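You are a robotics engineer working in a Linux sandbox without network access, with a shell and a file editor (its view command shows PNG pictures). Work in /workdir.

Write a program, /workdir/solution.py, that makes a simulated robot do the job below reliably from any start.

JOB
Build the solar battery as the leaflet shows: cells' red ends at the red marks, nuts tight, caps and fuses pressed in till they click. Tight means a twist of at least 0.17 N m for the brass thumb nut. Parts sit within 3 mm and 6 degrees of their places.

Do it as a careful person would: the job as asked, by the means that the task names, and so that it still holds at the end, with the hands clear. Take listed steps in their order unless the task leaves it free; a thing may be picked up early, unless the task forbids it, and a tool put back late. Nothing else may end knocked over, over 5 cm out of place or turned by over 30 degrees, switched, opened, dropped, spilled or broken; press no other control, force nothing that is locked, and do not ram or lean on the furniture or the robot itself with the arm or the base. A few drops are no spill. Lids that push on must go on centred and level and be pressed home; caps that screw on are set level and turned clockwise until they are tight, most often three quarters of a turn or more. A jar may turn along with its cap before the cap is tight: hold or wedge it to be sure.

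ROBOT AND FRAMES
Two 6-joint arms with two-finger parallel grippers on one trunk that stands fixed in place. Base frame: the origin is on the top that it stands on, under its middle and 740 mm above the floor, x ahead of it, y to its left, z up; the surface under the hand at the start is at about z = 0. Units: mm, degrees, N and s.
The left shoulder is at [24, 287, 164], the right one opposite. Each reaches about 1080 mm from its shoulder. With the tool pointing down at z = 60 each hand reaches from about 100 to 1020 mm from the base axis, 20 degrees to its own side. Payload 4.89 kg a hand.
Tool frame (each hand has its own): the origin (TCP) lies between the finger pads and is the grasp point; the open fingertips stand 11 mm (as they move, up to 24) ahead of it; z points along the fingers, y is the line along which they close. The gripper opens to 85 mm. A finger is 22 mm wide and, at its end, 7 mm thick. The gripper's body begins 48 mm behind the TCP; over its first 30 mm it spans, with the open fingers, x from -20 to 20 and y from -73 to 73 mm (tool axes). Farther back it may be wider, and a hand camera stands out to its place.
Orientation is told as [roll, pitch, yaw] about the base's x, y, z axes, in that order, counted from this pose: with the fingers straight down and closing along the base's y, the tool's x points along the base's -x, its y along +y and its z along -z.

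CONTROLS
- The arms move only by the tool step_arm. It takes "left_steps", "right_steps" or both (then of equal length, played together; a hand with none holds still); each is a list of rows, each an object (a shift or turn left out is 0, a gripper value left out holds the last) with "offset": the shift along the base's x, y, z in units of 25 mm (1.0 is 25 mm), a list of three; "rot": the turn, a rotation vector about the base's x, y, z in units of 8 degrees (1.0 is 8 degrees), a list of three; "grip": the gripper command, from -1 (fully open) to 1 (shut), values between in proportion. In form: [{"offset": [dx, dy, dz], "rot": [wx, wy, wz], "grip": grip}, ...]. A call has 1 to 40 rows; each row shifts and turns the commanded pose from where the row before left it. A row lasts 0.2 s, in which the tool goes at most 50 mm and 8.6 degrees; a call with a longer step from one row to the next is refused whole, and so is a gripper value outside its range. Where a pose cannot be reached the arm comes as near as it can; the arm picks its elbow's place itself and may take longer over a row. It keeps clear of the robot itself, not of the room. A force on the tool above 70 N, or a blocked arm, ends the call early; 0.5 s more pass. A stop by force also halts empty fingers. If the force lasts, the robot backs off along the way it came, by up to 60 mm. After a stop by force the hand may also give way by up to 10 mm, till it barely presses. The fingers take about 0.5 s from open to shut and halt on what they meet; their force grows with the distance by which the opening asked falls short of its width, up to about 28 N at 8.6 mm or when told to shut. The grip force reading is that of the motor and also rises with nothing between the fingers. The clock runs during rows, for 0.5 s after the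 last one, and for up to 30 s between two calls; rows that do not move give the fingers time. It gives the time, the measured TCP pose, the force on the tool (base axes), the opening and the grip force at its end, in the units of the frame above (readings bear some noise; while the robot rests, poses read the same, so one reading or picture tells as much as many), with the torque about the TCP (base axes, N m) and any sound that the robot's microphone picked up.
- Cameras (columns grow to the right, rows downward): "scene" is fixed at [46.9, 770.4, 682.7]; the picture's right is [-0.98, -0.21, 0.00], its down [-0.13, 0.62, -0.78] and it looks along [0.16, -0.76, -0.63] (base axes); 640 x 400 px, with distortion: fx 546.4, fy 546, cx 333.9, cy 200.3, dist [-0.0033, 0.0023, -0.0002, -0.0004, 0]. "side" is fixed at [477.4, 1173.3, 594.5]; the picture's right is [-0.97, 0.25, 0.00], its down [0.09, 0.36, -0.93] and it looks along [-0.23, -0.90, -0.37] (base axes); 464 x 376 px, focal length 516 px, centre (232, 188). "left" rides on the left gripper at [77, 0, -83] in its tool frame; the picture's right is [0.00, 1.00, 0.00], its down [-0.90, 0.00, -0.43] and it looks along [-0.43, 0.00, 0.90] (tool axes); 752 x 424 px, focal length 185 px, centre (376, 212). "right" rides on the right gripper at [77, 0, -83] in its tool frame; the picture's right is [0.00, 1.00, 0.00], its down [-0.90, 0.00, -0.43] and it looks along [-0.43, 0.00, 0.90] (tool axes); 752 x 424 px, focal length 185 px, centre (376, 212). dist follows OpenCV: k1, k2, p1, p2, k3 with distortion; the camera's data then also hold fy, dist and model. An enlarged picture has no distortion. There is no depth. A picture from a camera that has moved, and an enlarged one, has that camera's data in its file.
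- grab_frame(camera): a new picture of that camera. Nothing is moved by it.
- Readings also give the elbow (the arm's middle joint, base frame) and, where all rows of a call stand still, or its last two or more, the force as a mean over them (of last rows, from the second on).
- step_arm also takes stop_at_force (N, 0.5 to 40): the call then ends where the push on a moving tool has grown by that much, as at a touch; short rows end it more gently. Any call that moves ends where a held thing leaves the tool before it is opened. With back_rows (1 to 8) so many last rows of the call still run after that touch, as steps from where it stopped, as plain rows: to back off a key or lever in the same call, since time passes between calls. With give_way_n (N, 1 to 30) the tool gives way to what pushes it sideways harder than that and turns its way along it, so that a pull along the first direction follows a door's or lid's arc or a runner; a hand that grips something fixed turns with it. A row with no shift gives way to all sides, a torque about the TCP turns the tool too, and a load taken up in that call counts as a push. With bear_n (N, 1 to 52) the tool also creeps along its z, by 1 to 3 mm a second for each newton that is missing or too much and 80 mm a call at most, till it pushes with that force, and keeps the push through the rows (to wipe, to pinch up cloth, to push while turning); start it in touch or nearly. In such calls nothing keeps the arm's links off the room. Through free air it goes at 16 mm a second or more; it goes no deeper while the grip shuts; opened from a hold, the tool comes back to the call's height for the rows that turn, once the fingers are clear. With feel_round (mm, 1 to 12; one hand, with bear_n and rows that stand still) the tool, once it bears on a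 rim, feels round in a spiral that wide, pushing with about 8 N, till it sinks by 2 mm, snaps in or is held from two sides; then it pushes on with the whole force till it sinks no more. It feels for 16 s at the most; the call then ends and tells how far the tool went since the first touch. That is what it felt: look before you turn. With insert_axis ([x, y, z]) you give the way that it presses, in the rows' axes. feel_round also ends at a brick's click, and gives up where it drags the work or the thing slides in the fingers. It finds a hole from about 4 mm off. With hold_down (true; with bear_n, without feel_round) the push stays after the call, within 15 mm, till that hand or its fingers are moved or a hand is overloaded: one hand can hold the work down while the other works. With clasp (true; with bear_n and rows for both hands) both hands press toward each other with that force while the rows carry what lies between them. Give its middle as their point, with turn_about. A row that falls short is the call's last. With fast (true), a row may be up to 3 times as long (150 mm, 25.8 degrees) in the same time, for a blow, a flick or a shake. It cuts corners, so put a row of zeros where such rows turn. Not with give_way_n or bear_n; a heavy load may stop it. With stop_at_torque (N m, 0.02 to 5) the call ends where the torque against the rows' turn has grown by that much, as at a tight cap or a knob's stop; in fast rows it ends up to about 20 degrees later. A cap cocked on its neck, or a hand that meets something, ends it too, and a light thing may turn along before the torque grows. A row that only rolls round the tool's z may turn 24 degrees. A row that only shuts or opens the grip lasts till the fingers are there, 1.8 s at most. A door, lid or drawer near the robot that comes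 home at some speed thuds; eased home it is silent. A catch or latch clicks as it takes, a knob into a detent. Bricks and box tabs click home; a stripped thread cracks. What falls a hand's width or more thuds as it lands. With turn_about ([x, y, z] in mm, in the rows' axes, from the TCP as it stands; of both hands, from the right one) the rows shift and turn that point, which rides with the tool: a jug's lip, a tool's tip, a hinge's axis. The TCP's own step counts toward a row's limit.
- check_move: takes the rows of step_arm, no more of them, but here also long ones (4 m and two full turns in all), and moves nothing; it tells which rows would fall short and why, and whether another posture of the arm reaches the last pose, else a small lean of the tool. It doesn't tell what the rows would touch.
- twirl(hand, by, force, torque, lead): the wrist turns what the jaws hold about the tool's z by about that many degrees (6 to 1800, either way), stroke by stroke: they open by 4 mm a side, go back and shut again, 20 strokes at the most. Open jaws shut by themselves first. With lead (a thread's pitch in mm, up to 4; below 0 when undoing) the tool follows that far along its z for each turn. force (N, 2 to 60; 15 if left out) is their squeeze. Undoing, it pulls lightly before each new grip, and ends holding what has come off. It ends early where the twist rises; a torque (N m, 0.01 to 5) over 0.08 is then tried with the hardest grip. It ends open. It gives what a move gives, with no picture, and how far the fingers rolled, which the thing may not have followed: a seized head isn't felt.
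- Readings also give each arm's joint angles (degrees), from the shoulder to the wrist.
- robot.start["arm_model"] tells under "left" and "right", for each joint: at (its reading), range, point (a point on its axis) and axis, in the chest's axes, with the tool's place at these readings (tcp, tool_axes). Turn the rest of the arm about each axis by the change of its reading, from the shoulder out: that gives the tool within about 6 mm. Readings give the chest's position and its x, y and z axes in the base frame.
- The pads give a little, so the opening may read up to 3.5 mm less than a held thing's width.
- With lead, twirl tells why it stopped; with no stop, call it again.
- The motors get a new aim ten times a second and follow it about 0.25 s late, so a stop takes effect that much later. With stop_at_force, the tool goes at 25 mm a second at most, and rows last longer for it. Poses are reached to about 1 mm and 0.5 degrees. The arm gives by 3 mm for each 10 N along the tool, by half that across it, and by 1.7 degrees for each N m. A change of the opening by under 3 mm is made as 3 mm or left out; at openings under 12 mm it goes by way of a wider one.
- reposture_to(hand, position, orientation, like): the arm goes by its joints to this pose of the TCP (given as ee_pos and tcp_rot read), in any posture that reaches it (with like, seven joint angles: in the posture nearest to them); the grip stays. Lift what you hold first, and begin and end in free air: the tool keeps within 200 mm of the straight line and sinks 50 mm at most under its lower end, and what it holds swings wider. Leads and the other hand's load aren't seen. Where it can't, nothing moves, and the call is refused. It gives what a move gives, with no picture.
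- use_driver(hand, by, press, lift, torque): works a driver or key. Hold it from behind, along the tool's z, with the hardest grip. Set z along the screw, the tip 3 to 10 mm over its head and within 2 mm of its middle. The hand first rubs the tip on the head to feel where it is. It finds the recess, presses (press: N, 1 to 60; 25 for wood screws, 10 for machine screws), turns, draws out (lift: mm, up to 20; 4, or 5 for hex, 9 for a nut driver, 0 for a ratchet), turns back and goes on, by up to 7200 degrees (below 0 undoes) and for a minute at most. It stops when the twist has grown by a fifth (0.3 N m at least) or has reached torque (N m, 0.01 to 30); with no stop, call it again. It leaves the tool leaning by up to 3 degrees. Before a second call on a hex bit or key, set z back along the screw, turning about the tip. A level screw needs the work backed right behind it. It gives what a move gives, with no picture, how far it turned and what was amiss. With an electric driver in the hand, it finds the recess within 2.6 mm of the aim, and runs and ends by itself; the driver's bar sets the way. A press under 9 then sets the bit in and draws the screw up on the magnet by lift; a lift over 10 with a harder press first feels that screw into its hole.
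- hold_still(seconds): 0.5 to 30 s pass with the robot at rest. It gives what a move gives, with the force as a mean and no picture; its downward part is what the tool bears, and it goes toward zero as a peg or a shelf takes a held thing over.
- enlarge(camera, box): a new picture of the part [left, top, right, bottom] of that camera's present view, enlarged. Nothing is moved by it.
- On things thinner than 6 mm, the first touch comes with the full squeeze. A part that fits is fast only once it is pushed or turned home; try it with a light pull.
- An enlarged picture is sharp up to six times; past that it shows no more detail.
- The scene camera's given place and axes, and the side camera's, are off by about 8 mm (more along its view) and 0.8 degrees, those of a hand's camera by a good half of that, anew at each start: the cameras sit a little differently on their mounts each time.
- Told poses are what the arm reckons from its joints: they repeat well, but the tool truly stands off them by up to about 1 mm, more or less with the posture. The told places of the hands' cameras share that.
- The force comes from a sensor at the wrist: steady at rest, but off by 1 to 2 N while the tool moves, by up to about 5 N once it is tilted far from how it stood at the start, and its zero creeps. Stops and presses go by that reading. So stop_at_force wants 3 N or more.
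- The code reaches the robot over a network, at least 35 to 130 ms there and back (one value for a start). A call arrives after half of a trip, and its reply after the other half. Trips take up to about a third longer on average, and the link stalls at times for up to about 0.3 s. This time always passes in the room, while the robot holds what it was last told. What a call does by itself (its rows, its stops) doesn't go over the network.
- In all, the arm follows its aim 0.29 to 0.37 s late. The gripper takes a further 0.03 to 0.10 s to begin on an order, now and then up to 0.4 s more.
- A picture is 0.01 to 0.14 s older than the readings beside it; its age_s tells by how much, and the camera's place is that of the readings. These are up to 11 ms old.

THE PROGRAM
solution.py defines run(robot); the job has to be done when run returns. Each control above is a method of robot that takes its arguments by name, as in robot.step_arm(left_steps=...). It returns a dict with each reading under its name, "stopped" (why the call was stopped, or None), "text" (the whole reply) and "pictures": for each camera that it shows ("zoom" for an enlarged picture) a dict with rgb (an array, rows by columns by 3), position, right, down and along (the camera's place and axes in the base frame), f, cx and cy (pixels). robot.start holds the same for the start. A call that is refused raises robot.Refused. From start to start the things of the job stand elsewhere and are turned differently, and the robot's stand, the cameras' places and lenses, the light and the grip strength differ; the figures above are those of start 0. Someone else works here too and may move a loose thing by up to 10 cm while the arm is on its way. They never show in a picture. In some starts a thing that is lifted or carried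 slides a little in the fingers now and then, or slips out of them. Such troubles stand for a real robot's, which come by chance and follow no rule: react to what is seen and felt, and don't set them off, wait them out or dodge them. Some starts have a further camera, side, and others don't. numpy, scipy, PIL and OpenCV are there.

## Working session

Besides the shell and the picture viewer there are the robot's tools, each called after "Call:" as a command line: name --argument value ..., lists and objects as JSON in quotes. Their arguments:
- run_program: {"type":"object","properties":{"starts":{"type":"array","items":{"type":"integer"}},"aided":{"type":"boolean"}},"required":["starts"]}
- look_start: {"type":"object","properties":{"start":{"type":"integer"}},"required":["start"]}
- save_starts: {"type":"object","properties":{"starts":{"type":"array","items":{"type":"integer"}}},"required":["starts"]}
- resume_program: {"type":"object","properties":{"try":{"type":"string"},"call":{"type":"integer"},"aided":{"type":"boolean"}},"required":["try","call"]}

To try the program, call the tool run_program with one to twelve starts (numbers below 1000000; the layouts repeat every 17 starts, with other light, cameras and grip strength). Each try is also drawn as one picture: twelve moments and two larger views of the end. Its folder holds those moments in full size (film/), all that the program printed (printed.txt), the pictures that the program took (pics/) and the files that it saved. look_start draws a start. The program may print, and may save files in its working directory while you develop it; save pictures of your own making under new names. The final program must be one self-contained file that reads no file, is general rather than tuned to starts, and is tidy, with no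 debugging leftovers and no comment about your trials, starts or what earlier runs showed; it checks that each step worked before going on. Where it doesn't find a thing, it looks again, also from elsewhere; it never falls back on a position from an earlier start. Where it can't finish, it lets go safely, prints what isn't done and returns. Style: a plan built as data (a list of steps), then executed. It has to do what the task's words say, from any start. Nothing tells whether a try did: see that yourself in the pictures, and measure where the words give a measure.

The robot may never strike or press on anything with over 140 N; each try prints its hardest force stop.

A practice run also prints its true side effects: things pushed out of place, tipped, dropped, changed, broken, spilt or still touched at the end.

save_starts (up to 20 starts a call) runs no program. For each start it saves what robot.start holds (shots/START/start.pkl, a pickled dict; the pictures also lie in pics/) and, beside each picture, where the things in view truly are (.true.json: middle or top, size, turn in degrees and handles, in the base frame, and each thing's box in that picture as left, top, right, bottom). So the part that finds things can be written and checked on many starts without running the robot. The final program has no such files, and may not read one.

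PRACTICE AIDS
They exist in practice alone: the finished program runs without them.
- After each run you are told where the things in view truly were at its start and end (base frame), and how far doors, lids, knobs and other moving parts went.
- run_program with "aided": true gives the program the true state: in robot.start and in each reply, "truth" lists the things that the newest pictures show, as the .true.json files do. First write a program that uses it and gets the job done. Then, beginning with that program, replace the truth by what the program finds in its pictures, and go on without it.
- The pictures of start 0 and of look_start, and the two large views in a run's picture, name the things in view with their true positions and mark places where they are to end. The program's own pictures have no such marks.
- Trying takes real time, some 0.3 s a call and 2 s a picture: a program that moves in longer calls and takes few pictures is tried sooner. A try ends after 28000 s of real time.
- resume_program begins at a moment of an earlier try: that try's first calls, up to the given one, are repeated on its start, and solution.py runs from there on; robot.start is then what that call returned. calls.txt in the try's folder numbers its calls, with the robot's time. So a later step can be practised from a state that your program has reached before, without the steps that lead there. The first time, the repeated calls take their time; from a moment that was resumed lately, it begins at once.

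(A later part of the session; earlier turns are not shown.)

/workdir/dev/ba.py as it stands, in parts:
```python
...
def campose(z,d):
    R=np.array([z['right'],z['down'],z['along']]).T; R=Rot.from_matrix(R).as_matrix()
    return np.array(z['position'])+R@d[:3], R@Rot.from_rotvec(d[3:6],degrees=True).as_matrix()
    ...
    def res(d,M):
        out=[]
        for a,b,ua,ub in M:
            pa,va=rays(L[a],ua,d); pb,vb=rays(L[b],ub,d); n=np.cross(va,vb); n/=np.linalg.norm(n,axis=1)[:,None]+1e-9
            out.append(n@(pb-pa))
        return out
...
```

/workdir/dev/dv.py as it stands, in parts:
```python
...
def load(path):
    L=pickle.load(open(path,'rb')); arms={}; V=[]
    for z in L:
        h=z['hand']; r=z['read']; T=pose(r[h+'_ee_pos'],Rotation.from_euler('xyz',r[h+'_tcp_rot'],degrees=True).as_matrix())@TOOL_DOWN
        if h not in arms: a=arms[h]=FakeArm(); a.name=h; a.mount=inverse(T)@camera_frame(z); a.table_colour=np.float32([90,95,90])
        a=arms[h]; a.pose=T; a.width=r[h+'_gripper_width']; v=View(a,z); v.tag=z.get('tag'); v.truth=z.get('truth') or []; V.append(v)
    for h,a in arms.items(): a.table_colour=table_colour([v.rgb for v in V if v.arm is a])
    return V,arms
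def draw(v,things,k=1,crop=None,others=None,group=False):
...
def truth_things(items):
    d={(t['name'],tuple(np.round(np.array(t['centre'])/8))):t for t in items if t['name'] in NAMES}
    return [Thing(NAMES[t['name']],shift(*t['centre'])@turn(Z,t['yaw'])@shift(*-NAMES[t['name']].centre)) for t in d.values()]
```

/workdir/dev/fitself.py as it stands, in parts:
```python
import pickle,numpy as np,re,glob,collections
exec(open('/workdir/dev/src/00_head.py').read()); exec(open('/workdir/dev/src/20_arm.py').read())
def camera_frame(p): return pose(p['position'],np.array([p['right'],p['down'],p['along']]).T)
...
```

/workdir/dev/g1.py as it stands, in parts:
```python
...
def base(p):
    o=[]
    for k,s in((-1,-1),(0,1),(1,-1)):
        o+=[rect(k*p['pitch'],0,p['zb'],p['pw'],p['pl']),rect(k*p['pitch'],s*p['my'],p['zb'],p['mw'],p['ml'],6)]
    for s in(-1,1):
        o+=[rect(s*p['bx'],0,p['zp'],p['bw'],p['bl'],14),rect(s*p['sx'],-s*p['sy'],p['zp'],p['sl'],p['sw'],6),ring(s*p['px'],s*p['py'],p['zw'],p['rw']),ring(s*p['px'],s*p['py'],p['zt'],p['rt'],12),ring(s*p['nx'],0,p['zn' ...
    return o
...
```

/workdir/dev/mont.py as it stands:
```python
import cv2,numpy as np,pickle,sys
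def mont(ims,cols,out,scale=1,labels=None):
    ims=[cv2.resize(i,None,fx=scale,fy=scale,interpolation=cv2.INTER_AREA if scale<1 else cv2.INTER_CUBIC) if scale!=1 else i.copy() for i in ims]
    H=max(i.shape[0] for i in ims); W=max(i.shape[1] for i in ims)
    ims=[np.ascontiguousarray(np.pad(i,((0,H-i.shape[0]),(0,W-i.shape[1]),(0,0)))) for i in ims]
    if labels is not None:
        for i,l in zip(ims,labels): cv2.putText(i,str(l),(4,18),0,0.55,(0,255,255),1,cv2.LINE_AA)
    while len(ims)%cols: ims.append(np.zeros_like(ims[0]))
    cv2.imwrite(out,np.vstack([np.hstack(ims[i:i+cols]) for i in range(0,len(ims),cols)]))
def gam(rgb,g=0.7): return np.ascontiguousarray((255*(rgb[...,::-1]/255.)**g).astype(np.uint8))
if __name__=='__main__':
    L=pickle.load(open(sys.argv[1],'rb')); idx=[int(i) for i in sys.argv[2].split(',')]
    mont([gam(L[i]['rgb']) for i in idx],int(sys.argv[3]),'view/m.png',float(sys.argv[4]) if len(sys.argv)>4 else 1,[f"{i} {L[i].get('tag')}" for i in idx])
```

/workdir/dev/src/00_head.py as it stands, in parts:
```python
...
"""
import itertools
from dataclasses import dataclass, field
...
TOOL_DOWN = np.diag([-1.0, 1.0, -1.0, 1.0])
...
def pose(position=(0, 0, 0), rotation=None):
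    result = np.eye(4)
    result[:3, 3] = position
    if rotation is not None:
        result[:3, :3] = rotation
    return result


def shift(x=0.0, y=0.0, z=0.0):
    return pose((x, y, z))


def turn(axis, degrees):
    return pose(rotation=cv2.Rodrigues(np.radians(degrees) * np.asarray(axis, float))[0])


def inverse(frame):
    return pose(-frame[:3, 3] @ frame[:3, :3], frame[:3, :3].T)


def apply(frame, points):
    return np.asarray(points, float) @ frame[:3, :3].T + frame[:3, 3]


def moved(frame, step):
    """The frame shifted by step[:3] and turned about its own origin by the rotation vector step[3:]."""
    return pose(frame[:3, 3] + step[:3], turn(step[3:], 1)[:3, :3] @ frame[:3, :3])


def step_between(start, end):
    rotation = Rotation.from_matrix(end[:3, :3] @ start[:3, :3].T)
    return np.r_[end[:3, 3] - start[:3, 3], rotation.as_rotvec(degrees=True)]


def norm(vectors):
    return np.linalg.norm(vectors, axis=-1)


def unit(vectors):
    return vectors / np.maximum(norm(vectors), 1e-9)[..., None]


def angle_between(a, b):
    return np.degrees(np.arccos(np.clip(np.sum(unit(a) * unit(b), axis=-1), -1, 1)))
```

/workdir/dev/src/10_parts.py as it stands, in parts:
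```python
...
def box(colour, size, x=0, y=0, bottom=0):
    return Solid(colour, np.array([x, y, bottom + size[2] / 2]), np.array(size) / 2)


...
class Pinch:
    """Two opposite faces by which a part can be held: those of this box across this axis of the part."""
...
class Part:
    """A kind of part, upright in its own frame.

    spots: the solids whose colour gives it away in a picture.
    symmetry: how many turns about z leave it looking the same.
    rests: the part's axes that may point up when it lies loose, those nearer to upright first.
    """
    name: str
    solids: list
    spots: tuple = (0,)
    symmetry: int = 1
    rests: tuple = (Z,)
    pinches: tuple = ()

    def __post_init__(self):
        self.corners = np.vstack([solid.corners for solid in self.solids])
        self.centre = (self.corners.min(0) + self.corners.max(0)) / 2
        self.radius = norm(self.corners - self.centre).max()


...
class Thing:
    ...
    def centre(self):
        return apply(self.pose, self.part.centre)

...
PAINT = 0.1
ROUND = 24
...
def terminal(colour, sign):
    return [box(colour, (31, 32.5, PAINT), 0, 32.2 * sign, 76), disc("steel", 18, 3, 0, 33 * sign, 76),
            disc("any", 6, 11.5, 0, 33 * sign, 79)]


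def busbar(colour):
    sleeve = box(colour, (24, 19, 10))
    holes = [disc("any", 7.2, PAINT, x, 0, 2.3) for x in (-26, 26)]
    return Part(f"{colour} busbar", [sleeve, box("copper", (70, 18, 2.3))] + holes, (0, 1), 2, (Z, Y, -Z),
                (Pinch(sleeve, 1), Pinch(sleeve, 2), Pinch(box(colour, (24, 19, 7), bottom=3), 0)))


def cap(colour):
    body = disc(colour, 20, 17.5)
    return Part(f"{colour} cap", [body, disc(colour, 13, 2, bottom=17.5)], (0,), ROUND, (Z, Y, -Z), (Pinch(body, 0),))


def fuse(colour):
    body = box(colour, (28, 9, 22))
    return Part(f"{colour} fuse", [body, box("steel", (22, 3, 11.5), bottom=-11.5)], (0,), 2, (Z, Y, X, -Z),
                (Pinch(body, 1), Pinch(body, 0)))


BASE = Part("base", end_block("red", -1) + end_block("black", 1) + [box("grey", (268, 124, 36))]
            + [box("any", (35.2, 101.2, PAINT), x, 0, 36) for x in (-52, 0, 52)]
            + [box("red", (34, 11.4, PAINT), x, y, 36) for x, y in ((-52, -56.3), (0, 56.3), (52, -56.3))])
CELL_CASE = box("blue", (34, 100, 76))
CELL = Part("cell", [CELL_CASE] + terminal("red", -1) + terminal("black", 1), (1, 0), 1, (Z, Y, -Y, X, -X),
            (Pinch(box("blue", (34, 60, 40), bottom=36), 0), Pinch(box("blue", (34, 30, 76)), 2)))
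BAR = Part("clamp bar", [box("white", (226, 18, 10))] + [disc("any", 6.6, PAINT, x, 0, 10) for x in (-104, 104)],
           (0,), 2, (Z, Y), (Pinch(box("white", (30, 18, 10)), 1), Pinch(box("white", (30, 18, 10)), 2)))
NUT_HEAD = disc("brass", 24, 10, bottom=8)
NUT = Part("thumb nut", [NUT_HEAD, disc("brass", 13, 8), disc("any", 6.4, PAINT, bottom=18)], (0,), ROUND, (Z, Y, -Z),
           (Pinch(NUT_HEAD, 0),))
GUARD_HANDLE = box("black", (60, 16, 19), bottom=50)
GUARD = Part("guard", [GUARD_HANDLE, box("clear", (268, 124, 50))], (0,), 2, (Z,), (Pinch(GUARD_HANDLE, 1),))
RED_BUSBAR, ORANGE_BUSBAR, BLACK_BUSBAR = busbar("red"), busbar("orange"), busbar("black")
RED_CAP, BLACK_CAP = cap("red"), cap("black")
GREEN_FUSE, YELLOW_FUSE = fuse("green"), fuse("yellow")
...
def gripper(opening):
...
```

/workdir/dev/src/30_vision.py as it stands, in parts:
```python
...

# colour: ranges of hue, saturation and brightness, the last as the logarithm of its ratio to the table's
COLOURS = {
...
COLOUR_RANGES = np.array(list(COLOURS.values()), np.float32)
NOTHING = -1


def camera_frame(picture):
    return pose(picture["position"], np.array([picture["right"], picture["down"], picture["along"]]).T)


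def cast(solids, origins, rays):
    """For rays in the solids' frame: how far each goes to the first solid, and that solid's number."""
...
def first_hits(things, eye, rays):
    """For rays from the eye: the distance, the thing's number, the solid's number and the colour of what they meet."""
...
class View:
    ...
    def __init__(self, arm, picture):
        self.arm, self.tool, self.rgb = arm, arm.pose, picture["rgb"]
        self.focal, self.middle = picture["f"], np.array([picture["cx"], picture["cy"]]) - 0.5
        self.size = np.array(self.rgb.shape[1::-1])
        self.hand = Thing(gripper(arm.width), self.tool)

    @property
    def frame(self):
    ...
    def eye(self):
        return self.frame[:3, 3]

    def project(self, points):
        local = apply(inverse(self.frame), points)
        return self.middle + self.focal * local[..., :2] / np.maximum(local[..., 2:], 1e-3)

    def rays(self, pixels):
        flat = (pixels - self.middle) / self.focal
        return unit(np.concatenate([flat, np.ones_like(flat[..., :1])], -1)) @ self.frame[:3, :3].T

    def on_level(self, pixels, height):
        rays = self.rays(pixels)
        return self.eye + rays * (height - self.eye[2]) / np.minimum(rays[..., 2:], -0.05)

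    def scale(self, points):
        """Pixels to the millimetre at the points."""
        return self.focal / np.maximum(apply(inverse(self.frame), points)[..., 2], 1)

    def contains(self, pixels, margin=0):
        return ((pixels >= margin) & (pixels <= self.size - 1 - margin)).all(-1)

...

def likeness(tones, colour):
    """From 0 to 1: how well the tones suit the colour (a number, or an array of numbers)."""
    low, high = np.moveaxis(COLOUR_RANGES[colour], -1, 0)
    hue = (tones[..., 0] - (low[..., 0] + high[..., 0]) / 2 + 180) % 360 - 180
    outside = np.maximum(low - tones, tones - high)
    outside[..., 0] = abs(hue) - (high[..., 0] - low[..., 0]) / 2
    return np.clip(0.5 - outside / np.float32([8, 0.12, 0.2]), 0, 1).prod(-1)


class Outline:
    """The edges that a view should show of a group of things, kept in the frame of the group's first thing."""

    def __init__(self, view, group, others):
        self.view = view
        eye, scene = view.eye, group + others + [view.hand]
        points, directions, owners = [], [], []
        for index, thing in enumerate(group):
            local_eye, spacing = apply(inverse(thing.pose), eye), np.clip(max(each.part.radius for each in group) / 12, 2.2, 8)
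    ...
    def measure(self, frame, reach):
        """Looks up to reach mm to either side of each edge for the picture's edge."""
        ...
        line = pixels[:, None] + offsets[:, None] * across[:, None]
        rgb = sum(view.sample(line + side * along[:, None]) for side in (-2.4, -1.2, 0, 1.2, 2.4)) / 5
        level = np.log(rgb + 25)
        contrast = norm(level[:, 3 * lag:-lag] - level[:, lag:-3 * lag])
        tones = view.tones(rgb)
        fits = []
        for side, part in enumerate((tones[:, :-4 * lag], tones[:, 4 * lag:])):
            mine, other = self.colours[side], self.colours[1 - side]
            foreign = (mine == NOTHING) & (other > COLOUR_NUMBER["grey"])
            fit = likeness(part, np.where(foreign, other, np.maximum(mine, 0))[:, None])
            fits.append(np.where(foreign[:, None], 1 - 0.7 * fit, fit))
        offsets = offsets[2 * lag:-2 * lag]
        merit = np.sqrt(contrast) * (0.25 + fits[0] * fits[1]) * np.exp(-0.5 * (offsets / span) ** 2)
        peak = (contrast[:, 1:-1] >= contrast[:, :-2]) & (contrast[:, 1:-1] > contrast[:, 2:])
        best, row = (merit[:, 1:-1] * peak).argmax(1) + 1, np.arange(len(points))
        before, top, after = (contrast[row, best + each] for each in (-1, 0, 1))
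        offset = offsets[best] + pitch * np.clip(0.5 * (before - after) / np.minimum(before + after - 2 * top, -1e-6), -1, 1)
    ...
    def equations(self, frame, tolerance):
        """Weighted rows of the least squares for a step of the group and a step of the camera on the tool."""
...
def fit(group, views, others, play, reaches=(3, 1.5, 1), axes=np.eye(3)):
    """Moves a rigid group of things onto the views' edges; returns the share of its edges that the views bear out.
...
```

```bash
cd /workdir/dev; python3 - <<'E'
import re
s=open('src/30_vision.py').read()
a=s.index('# colour: ranges'); b=s.index('def camera_frame')
s=s[:a]+'''# For each colour, one or two ranges of hue, saturation and brightness (its logarithm, against the table's).
EVERY = (-999, 999)
COLOURS = {
    "any": [(EVERY, EVERY, EVERY)],
    "clear": [(EVERY, (-1, 0.45), EVERY)],
    "steel": [(EVERY, (-1, 0.35), EVERY)],
    "grey": [(EVERY, (-1, 0.3), EVERY)],
    "white": [(EVERY, (-1, 0.26), (0.42, 9))],
    "black": [((-80, 25), (0.045, 0.3), (-9, 0.02)), (EVERY, (-1, 0.4), (-9, -0.45))],
    "red": [((-18, 13), (0.5, 9), EVERY)],
    "orange": [((17, 39), (0.72, 9), EVERY)],
    "copper": [((17, 39), (0.68, 9), EVERY), ((22, 60), (0.12, 1), (0.88, 9))],
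    "brass": [((39, 64), (0.68, 1.6), EVERY), ((44, 70), (0.25, 1), (0.85, 9))],
    "yellow": [((44, 66), (1.45, 9), EVERY)],
    "green": [((95, 165), (0.28, 9), EVERY)],
    "blue": [((-170, -115), (0.35, 9), EVERY), ((-170, -50), (0.13, 1), (-9, 0.1))],
    "wood": [((20, 42), (0.3, 0.66), (0, 0.95))],
    "table": [(EVERY, (-1, 0.09), (-0.5, 0.35))],
}
COLOUR_NUMBER = {name: number for number, name in enumerate(COLOURS)}
COLOUR_RANGES = np.array([(ranges * 2)[:2] for ranges in COLOURS.values()], np.float32)
TELLING = COLOUR_NUMBER["white"]
NOTHING = -1


'''+s[b:]
a=s.index('def likeness'); b=s.index('class Outline')
s=s[:a]+'''def likeness(tones, colour):
    """From 0 to 1: how well the tones suit the colour (a number, or an array of numbers)."""
    best = 0
    for ranges in np.moveaxis(COLOUR_RANGES[colour], -3, 0):
        match = 1
        for index, softness in enumerate((8, 0.08, 0.16)):
            outside = np.maximum(ranges[..., index, 0] - tones[..., index], tones[..., index] - ranges[..., index, 1])
            match = match * np.clip(0.5 - outside / softness, 0, 1)
        best = np.maximum(best, match)
    return best


'''+s[b:]
s=s.replace('(other > COLOUR_NUMBER["grey"])','(other >= TELLING)')
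s=s.replace('''        self.hand = Thing(gripper(arm.width), self.tool)
''','''        self.hand = Thing(gripper(arm.width), self.tool)
        self.maps = {}
''')
s=s.replace('''

def likeness(''','''
    def colour_map(self, colour):
        """The likeness to a colour, from 0 to 255, at half the picture's size."""
        if colour not in self.maps:
            tones = self.tones(cv2.pyrDown(self.rgb).astype(np.float32))
            self.maps[colour] = np.uint8(255 * likeness(tones, COLOUR_NUMBER[colour]))
        return self.maps[colour]

    def likeness_at(self, points, colour):
        """The likeness to a colour at a two-dimensional array of points; 0 beyond the picture."""
        return cv2.remap(self.colour_map(colour), np.float32(self.project(points) / 2), None, cv2.INTER_LINEAR) / 255

    def blobs(self, colour):
        """The middle pixel and the area in square millimetres of each patch of a colour."""
        mask = cv2.morphologyEx(np.uint8(self.colour_map(colour) > 127), cv2.MORPH_OPEN, np.ones((2, 2)))
        _, _, stats, middles = cv2.connectedComponentsWithStats(mask, connectivity=4)
        pixels = 2 * middles[1:] - 1
        return zip(pixels, 4 * stats[1:, cv2.CC_STAT_AREA] / self.scale(self.on_level(pixels, 20)) ** 2)


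def likeness(''')
s+='''
@functools.lru_cache(None)
def skin(part):
    """For each telling colour of a part: points on its bare surface, and their normals scaled by their areas."""
    patches = {}
    for solid in part.solids:
        if COLOUR_NUMBER[solid.colour] < TELLING:
            continue
        pitch = max(2.5, np.sort(solid.half)[1] / 3)
        stations = [(np.arange(count) + 0.5) * 2 / count - 1 for count in np.clip(2 * solid.half // pitch, 1, 16)]
        for axis, side in itertools.product(range(3), (-1, 1)):
            grid = np.array(list(itertools.product(*[[side] if each == axis else stations[each] for each in range(3)])))
            normals = np.tile(side * np.eye(3)[axis] * 4 * solid.half.prod() / solid.half[axis] / len(grid), (len(grid), 1))
            if solid.round and axis == 2:
                grid, normals = grid[norm(grid[:, :2]) < 1], normals[norm(grid[:, :2]) < 1]
            elif solid.round:
                grid[:, :2] = unit(grid[:, :2])
                normals = grid * [1, 1, 0] * norm(normals)[:, None] * np.pi / 4
            points = solid.centre + solid.half * grid
            bare = cast(part.solids, points + unit(normals), -unit(normals))[0] > 1 - PAINT / 2
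            for other in part.solids:
                bare &= (other is solid) | (abs(points + unit(normals) - other.centre) > other.half).any(1)
            patches.setdefault(solid.colour, []).append(np.c_[points, normals][bare])
    return {colour: np.hsplit(np.vstack(each), 2) for colour, each in patches.items()}


def colour_merit(part, poses, view):
    """For each pose: the area that shows the part's colours less the area that doesn't, and the worst colour's share."""
    merit, areas, shares = 0, [], []
    for colour, (points, normals) in skin(part).items():
        turned = np.swapaxes(poses[:, :3, :3], 1, 2)
        points = points @ turned + poses[:, None, :3, 3]
        seen = np.maximum(np.sum((normals @ turned) * unit(view.eye - points), -1), 0) * view.contains(view.project(points))
        matched = np.sum(seen * view.likeness_at(points, colour), 1)
        merit = merit + matched - 0.5 * seen.sum(1)
        areas.append(seen.sum(1))
        shares.append(matched / (seen.sum(1) + 1))
    return merit, np.where(np.array(areas) >= 0.12 * np.sum(areas, 0), shares, 1).min(0)


def climb(part, start, view, steps, rounds=6):
    """Improves a pose's colour merit by trying the steps (shift and turn) in all blends, ever shorter."""
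    blends = np.array(list(itertools.product((0, -1, 1), repeat=len(steps)))) @ np.array(steps, float)
    for _ in range(rounds):
        poses = np.tile(start, (len(blends), 1, 1))
        turns = Rotation.from_rotvec(blends[:, 3:], degrees=True).as_matrix()
        poses[:, :3, :3] = turns @ start[:3, :3]
        poses[:, :3, 3] = apply(start, part.centre) + blends[:, :3] - poses[:, :3, :3] @ part.centre
        merit, share = colour_merit(part, poses, view)
        start, blends = poses[merit.argmax()], blends * 0.62
    return start, merit.max(), share[merit.argmax()]


def resting(part, up):
    """The part's pose when it rests at the origin with that axis up."""
    tipped = turn(np.cross(up, Z), 90) if up[2] == 0 else turn(X, 90 - 90 * up[2])
    return shift(*-apply(tipped, part.centre)[:2], -apply(tipped, part.corners)[:, 2].min()) @ tipped


def guesses(part, view, pixel, spot, levels):
    """Poses, best first, in which the part would show the spot of colour at that pixel."""
    found = []
    for up, level in itertools.product(part.rests, levels):
        rest = shift(z=level) @ resting(part, up)
        spins = np.arange(0, 360, 12) if up[2] == 0 or part.symmetry < ROUND else [0]
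        poses = np.array([turn(Z, spin) @ rest for spin in spins])
        spots = poses[:, :3, :3] @ spot + poses[:, :3, 3]
        poses[:, :3, 3] += view.on_level(pixel, spots[0, 2]) - spots
        merit, share = colour_merit(part, poses, view)
        if share[merit.argmax()] > 0.25:
            stride = 2 + part.radius / 15
            steps = [(stride, 0, 0, 0, 0, 0), (0, stride, 0, 0, 0, 0), (0, 0, 0, 0, 0, 6)]
            found.append(climb(part, poses[merit.argmax()], view, steps))
    found = sorted((each for each in found if each[2] > 0.45), key=lambda each: -each[1])
    return [each[0] for each in found if each[1] > 0.7 * found[0][1]]


def best_views(thing, views, count=3):
    """The views that show the thing largest, taken from different places."""
    worth = [view.contains(view.project(thing.corners)).mean() ** 2 * view.scale(thing.centre) for view in views]
    chosen = []
    for index in np.argsort(worth)[::-1]:
        if worth[index] > 0.15 * max(worth) and all(norm(views[index].eye - view.eye) > 30 for view in chosen):
            chosen.append(views[index])
    return chosen[:count]


def search(part, views, known, wanted=lambda point: True, levels=(3,), count=3):
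    """Things of that kind in the views, other than the known ones, each with its support; the surest first."""
    found = []
    for (colour, spot), view in itertools.product(part.spots, views):
        for pixel, area in view.blobs(colour):
            others = known + [each for each, _ in found]
            if not (50 < area < 4 * part.radius ** 2 and wanted(view.on_level(pixel, 10))):
                continue
            if first_hits(others + [view.hand], view.eye, view.rays(pixel[None]))[1][0] != NOTHING:
                continue
            tried = []
            for guess in guesses(part, view, pixel, np.array(spot), levels)[:3]:
                thing = Thing(part, guess)
                fit([thing], [view], others, (6, 6, 0.5, 0.5, 0.5, 6), (2.5 + part.radius / 40, 1.5))
                chosen = best_views(thing, views, count)
                tried.append((thing, fit([thing], chosen, others, (6, 6, 4, 4, 4, 6), (4, 2, 1.5, 1))))
            if tried:
                thing, support = max(tried, key=lambda each: each[1])
                if support > SURE:
                    found.append((thing, support))
    return sorted(found, key=lambda each: -each[1])

'''
s=s.replace('NOTHING = -1\n','NOTHING = -1\nSURE = 0.45\n')
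open('src/30_vision.py','w').write(s)
s=open('src/00_head.py').read().replace('import itertools','import functools\nimport itertools'); open('src/00_head.py','w').write(s)
s=open('src/10_parts.py').read()
s=s.replace('    spots: tuple = (0,)\n','    spots: list = ()\n').replace('spots: the solids whose colour gives it away in a picture.','spots: patches of colour that give it away in a picture, each with its middle.')
s=s.replace('''+ holes, (0, 1), 2, (Z, Y, -Z),
''','''+ holes,
                [(colour, (0, 0, 6)), ("copper", (23, 0, 1))], 2, (Z, Y, -Z),
''').replace('''bottom=17.5)], (0,), ROUND, (Z, Y, -Z), (Pinch(body, 0),))''','''bottom=17.5)], [(colour, (0, 0, 10))], ROUND, (Z, Y, -Z),
                (Pinch(body, 0),))''').replace('''bottom=-11.5)], (0,), 2, (Z, Y, X, -Z),
                (Pinch''','''bottom=-11.5)], [(colour, (0, 0, 11))], 2,
                (Z, Y, X, -Z), (Pinch''').replace('''(52, -56.3))])''','''(52, -56.3))],
            [("red", (-109, 0, 84))])''').replace('''terminal("black", 1), (1, 0), 1, (Z, Y, -Y, X, -X),''','''terminal("black", 1),
            [("red", (0, -32, 76)), ("blue", (0, 0, 38))], 1, (Z, Y, -Y, X, -X),''').replace('''           (0,), 2, (Z, Y), (Pinch(box("white"''','''           [("white", (0, 0, 5))], 2, (Z, Y), (Pinch(box("white"''').replace('''bottom=18)], (0,), ROUND, (Z, Y, -Z),
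           (Pinch''','''bottom=18)],
           [("brass", (0, 0, 12))], ROUND, (Z, Y, -Z), (Pinch''').replace('''50))], (0,), 2, (Z,), (Pinch(GUARD''','''50))], [("black", (0, 0, 60))], 2, (Z,),
             (Pinch(GUARD''')
open('src/10_parts.py','w').write(s)
E
cat > t3.py <<'E'
from dv import *
import sys
for s in sys.argv[1:]:
    V,arms=load(f'/workdir/runs/009_start{s}/log.pkl'); T=truth_things(sum([v.truth for v in V],[])); t0=time.time()
    # camera error from truth base (dev only)
    for h,a in arms.items():
        VV=[v for v in V if v.arm is a]; r=search(BASE,VV,[],count=1); print(h,[(t.centre.round(),round(q,2)) for t,q in r],round(time.time()-t0,1),end=' ')
        if r:
            tb=[t for t in T if t.part is BASE][0]; d=tb.centre-r[0][0].centre; a.mount=shift(*(TOOL_DOWN[:3,:3].T@d))@a.mount
    known=[tb]; print()
    for part in (GUARD,BAR,CELL,RED_BUSBAR,BLACK_BUSBAR,ORANGE_BUSBAR,YELLOW_FUSE,GREEN_FUSE,NUT,RED_CAP,BLACK_CAP):
        t0=time.time(); r=search(part,V,known,lambda p:p[0]<525); known+=[t for t,q in r]
        def err(t):
            c=[norm(x.centre-t.centre) for x in T if x.part is part]; return f'e{min(c):.0f}' if c else ''
        print(f' {part.name} {time.time()-t0:.1f}s',' '.join(f'({t.centre[0]:.0f},{t.centre[1]:.0f},{t.centre[2]:.0f} t{angle_between(t.pose[:3,2],Z):.0f} q{q:.2f} {err(t)})' for t,q in r))
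E
python3 t3.py 5 1
```

```text
left [(array([388.,  61.,  60.]), np.float64(0.8))] 0.3 right [(array([400.,  61.,  46.]), np.float64(0.86))] 0.6 
 guard 1.7s (366,-323,37 t1 q0.70 e4)
 clamp bar 0.2s (318,-214,15 t8 q0.50 e47)
 cell 0.9s (426,433,51 t1 q0.57 e1) (450,266,50 t1 q0.55 e2) (450,347,50 t1 q0.54 e3)
 red busbar 0.9s (354,260,11 t4 q0.68 e1)
 black busbar 1.2s (324,376,12 t1 q0.63 e2)
 orange busbar 1.4s (283,140,5 t2 q0.69 e1) (324,436,7 t173 q0.67 e5)
 yellow fuse 0.4s 
 green fuse 0.1s (437,-107,7 t93 q0.56 )
 thumb nut 1.1s (161,-128,-0 t10 q0.82 e10) (135,239,11 t8 q0.73 e4) (187,458,15 t83 q0.65 e4) (292,-159,17 t7 q0.64 e2) (180,193,9 t5 q0.62 e2) (258,392,16 t10 q0.60 e2)
 red cap 0.2s (344,-159,16 t177 q0.73 )
 black cap 1.4s (397,-161,12 t169 q0.65 )
left [(array([375., 369.,  55.]), np.float64(0.83))] 0.4 right [] 0.5 
 guard 1.4s (361,-24,40 t0 q0.57 e4)
 clamp bar 0.7s 
 cell 2.0s (451,726,48 t1 q0.61 e4) (455,552,49 t1 q0.58 e3) (450,646,50 t1 q0.57 e2)
 red busbar 1.2s (324,615,11 t2 q0.83 e1)
 black busbar 1.1s (325,675,10 t0 q0.80 e1)
 orange busbar 3.4s (324,735,9 t175 q0.85 e2) (306,543,13 t2 q0.80 e2)
 yellow fuse 0.5s 
 green fuse 0.2s 
 thumb nut 0.6s (136,699,2 t5 q0.87 e8) (151,550,9 t6 q0.76 e1) (254,596,14 t5 q0.74 e1) (153,165,12 t6 q0.74 e3) (292,139,14 t6 q0.52 e1)
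 red cap 0.5s (344,138,13 t170 q0.55 )
 black cap 0.9s (390,193,9 t177 q0.62 )
```

```bash
cd /workdir/dev; cat >> src/30_vision.py <<'E'

def calibrate(arm, views, base):
    """Corrects the camera's place on the tool so that views from several sides agree on where the base stands."""
    told, level = arm.mount, pose(base.pose[:3, 3] * [1, 1, 0], base.pose[:3, :3])
    stiffness = np.diag(1 / np.array([30, 30, 0.5, 0.1, 0.1, 10, 4, 4, 4, 0.5, 0.5, 0.5]))
    singly = [Thing(BASE, climb(BASE, base.pose, view, 6 * np.eye(6)[[0, 1, 5]] * [1, 1, 1, 1, 1, 0.3])[0]) for view in views]
    for thing, view in zip(singly, views):
        fit([thing], [view], [], (8, 8, 4, 1, 1, 3), (6, 3, 1.5))
    frames = [thing.pose for thing in singly]
    for tolerances in ((20, 10, 3, 1), (0.7, 0.4), (0.3, 0.3)):
        outlines = [Outline(view, [Thing(BASE, frame)], []) for view, frame in zip(views, frames)]
        for outline, frame in zip(outlines, frames):
            outline.measure(frame, 1.2)
        for tolerance in tolerances:
            rows, wants = zip(*(outline.equations(base.pose, tolerance) for outline in outlines))
            upright = turn(Z, np.degrees(np.arctan2(base.pose[1, 0], base.pose[0, 0])))[:3, :3]
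            prior = np.r_[step_between(base.pose, pose(level[:3, 3], upright)), step_between(arm.mount, told)]
            rows, wants = np.vstack(rows + (stiffness,)), np.concatenate(wants + (stiffness @ prior,))
            step = np.linalg.solve(rows.T @ rows, rows.T @ wants)
            base.pose, arm.mount = moved(base.pose, step[:6]), moved(arm.mount, step[6:])
        frames = [base.pose] * len(views)
    borne, total = sum(outline.support(base.pose) for outline in outlines)
    return borne / total

E
cat > t4.py <<'E'
from dv import *
V,arms=load('/workdir/runs/003_start12/log.pkl'); print([(i,v.tag) for i,v in enumerate(V)]); print({h:a.table_colour for h,a in arms.items()})
E
python3 t4.py
```

```text
[(0, 'leaflet'), (1, 'base'), (2, 'red'), (3, 'black'), (4, 'base'), (5, 'red'), (6, 'black'), (7, 'base'), (8, 'red'), (9, 'black'), (10, 'base'), (11, 'red'), (12, 'black'), (13, 'base'), (14, 'red'), (15, 'black'), (16, 'base'), (17, 'red'), (18, 'black'), (19, 'base'), (20, 'red'), (21, 'black'), (22, 'base'), (23, 'red'), (24, 'black'), (25, 'cell'), (26, 'bus'), (27, 'nut'), (28, 'cell'), (29, 'bus'), (30, 'nut'), (31, 'cell'), (32, 'bus'), (33, 'nut'), (34, 'fingers'), (35, 'fingers'), (36, 'fingers'), (37, 'fingers'), (38, 'fingers'), (39, 'fingers'), (40, 'fuses'), (41, 'caps'), (42, 'nuts'), (43, 'guard'), (44, 'fuses'), (45, 'caps'), (46, 'nuts'), (47, 'guard'), (48, 'fuses'), (49, 'caps'), (50, 'nuts'), (51, 'guard')]
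{'left': array([106., 105.,  94.], dtype=float32), 'right': array([126.,  93.,  62.], dtype=float32)}
```

```bash
cd /workdir/dev; cat > t4.py <<'E'
from dv import *
V,arms=load('/workdir/runs/003_start12/log.pkl'); a=arms['left']; told=a.mount.copy(); arms['right'].table_colour=np.float32([88,90,84])
for idx in ((1,7,13,19),(4,10,16,22),(1,4,7,10,13,16,19,22)):
    a.mount=told.copy(); VV=[V[i] for i in idx]; t0=time.time()
    base,q=search(BASE,VV[:1],[])[0]; q=calibrate(a,VV,base); print(round(q,2),step_between(told,a.mount).round(2),base.pose[:3,3].round(2),round(time.time()-t0,1))
known=[base]; ims=[]
for part,idx,k,r in ((CELL,(25,28,31),1,200),(RED_BUSBAR,(26,29,32),1,200),(NUT,(27,30,33),2,100)):
    VV=[V[i] for i in idx]; res=search(part,VV,known); t=min([x for x,_ in res],key=lambda x:norm(VV[0].project(x.centre)-VV[0].size/2))
    print(part.name,[(x.centre.round(1),round(float(angle_between(x.pose[:3,2],Z)),1),round(q,2)) for x,q in res]); ims+=[draw(v,[t],k,(t.centre,r)) for v in VV]
mont(ims,3,'/workdir/view/m.png')
E
python3 t4.py
```

```text
0.83 [ 3.   -1.17 -2.87  0.07  0.19 -0.06] [390.51 -59.85  -0.47] 0.5
0.82 [ 3.28 -0.43 -3.47  0.01  0.18  0.36] [ 3.9024e+02 -5.9640e+01 -7.0000e-02] 0.4
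0.82 [ 3.19 -1.27 -3.06  0.    0.17  0.03] [ 3.904e+02 -5.975e+01 -3.700e-01] 0.7
cell [(array([450.2, 245.6,  50.5]), 1.0, np.float64(0.68)), (array([450.2, 324.9,  50.1]), 0.7, np.float64(0.6))]
red busbar [(array([355.6, 202.6,   8.9]), 4.1, np.float64(0.62))]
thumb nut [(array([154.2, 235.5,  -1.4]), 1.4, np.float64(0.9)), (array([154.7, 330.2,   1. ]), 0.3, np.float64(0.79)), (array([237.3, 292.2,  13.6]), 3.2, np.float64(0.74))]
```

View /workdir/view/m.png

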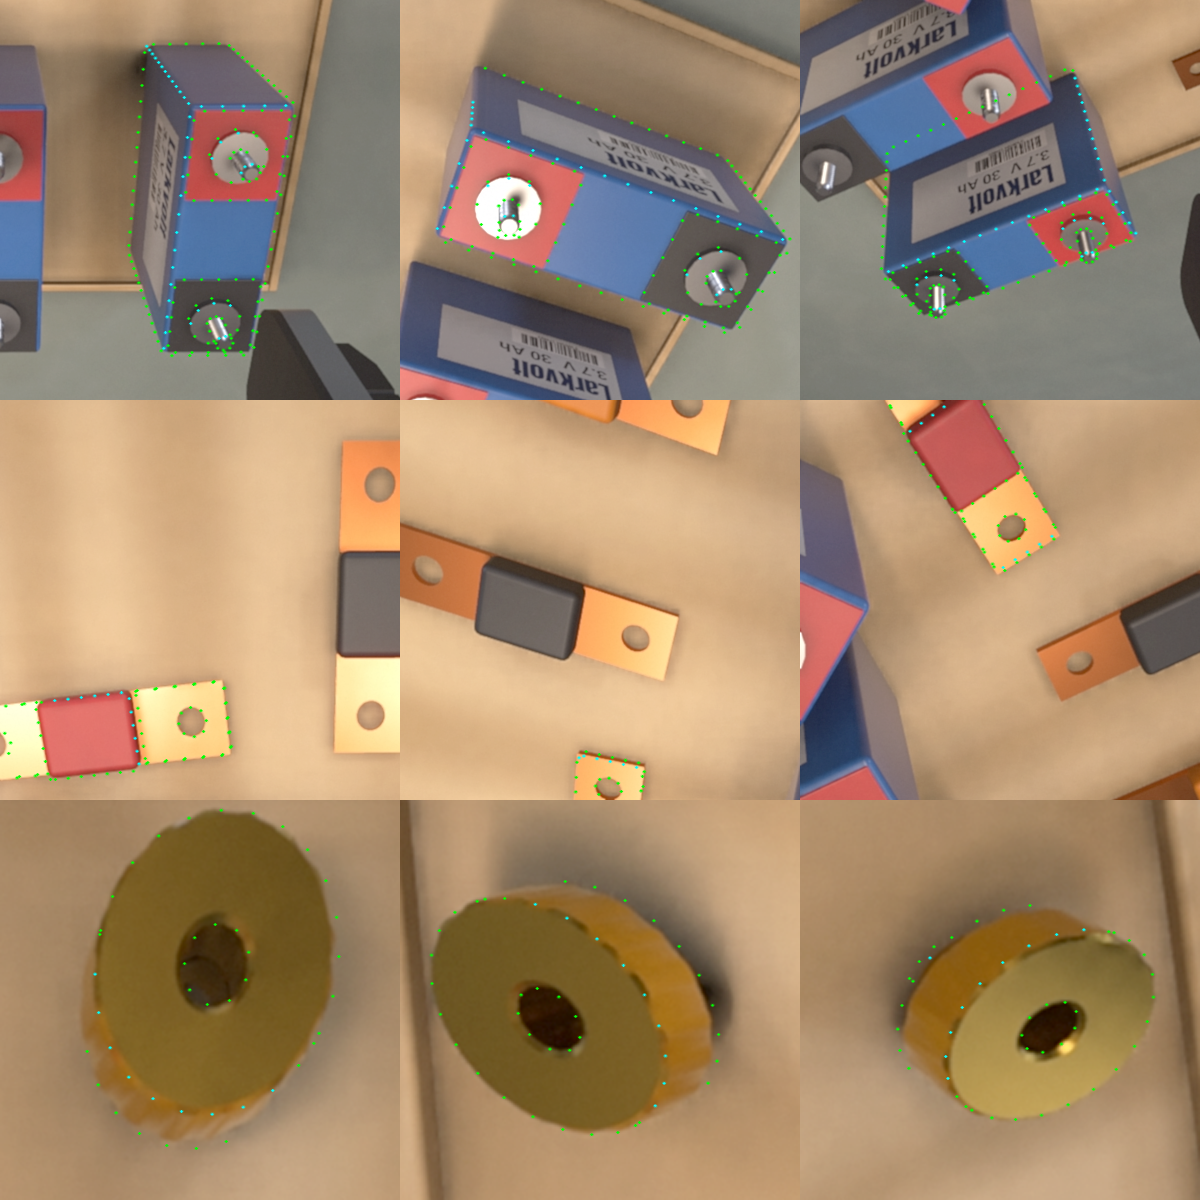

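```bash
cd /workdir/dev; sed -i 's/NUT_HEAD = disc("brass", 24, 10, bottom=8)/NUT_HEAD = disc("brass", 23.3, 9, bottom=9)/; s/disc("brass", 13, 8), disc("any", 6.4, PAINT/disc("brass", 13, 9), disc("any", 7, PAINT/' src/10_parts.py
cat > t4.py <<'E'
from dv import *
from ba import campose
V,arms=load('/workdir/runs/003_start12/log.pkl'); a=arms['right']; a.table_colour=np.float32([100,104,98])
L=pickle.load(open('/workdir/runs/003_start12/log.pkl','rb')); p,R=campose(L[40],np.load('d12r.npy')); a.mount=inverse(V[40].tool)@pose(p,R)
ims=[]; SURE=.2
import dv; dv.SURE=.2
for part,idx,k,r in ((YELLOW_FUSE,(40,44,48),2,75),(GREEN_FUSE,(40,44,48),2,75),(RED_CAP,(41,45,49),2,75),(GUARD,(43,47,51),1.5,100)):
    VV=[V[i] for i in idx]; res=search(part,VV,[])
    print(part.name,[(x.centre.round(1),round(float(angle_between(x.pose[:3,2],Z)),1),round(q,2)) for x,q in res])
    if res: t=res[0][0]; ims+=[draw(v,[t],k,(apply(t.pose,t.part.solids[0].centre),r)) for v in VV]
    else: print([ [ (p.round(),round(ar)) for p,ar in v.blobs(part.spots[0][0])] for v in VV])
mont(ims,3,'/workdir/view/m.png')
E
python3 t4.py
```

```text
yellow fuse [(array([ 509.6, -219.2,    7.5]), 93.0, np.float64(0.26))]
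green fuse [(array([ 458.2, -267.9,   21.3]), 10.1, np.float64(0.25))]
red cap [(array([ 343.2, -254.7,   16.7]), 171.1, np.float64(0.46))]
guard [(array([ 373.5, -189.1,   38.1]), 2.2, np.float64(0.31)), (array([ 503. , -173.7,   39.6]), 7.4, np.float64(0.31)), (array([ 587.3, -343.1,   39.8]), 2.2, np.float64(0.26))]
```

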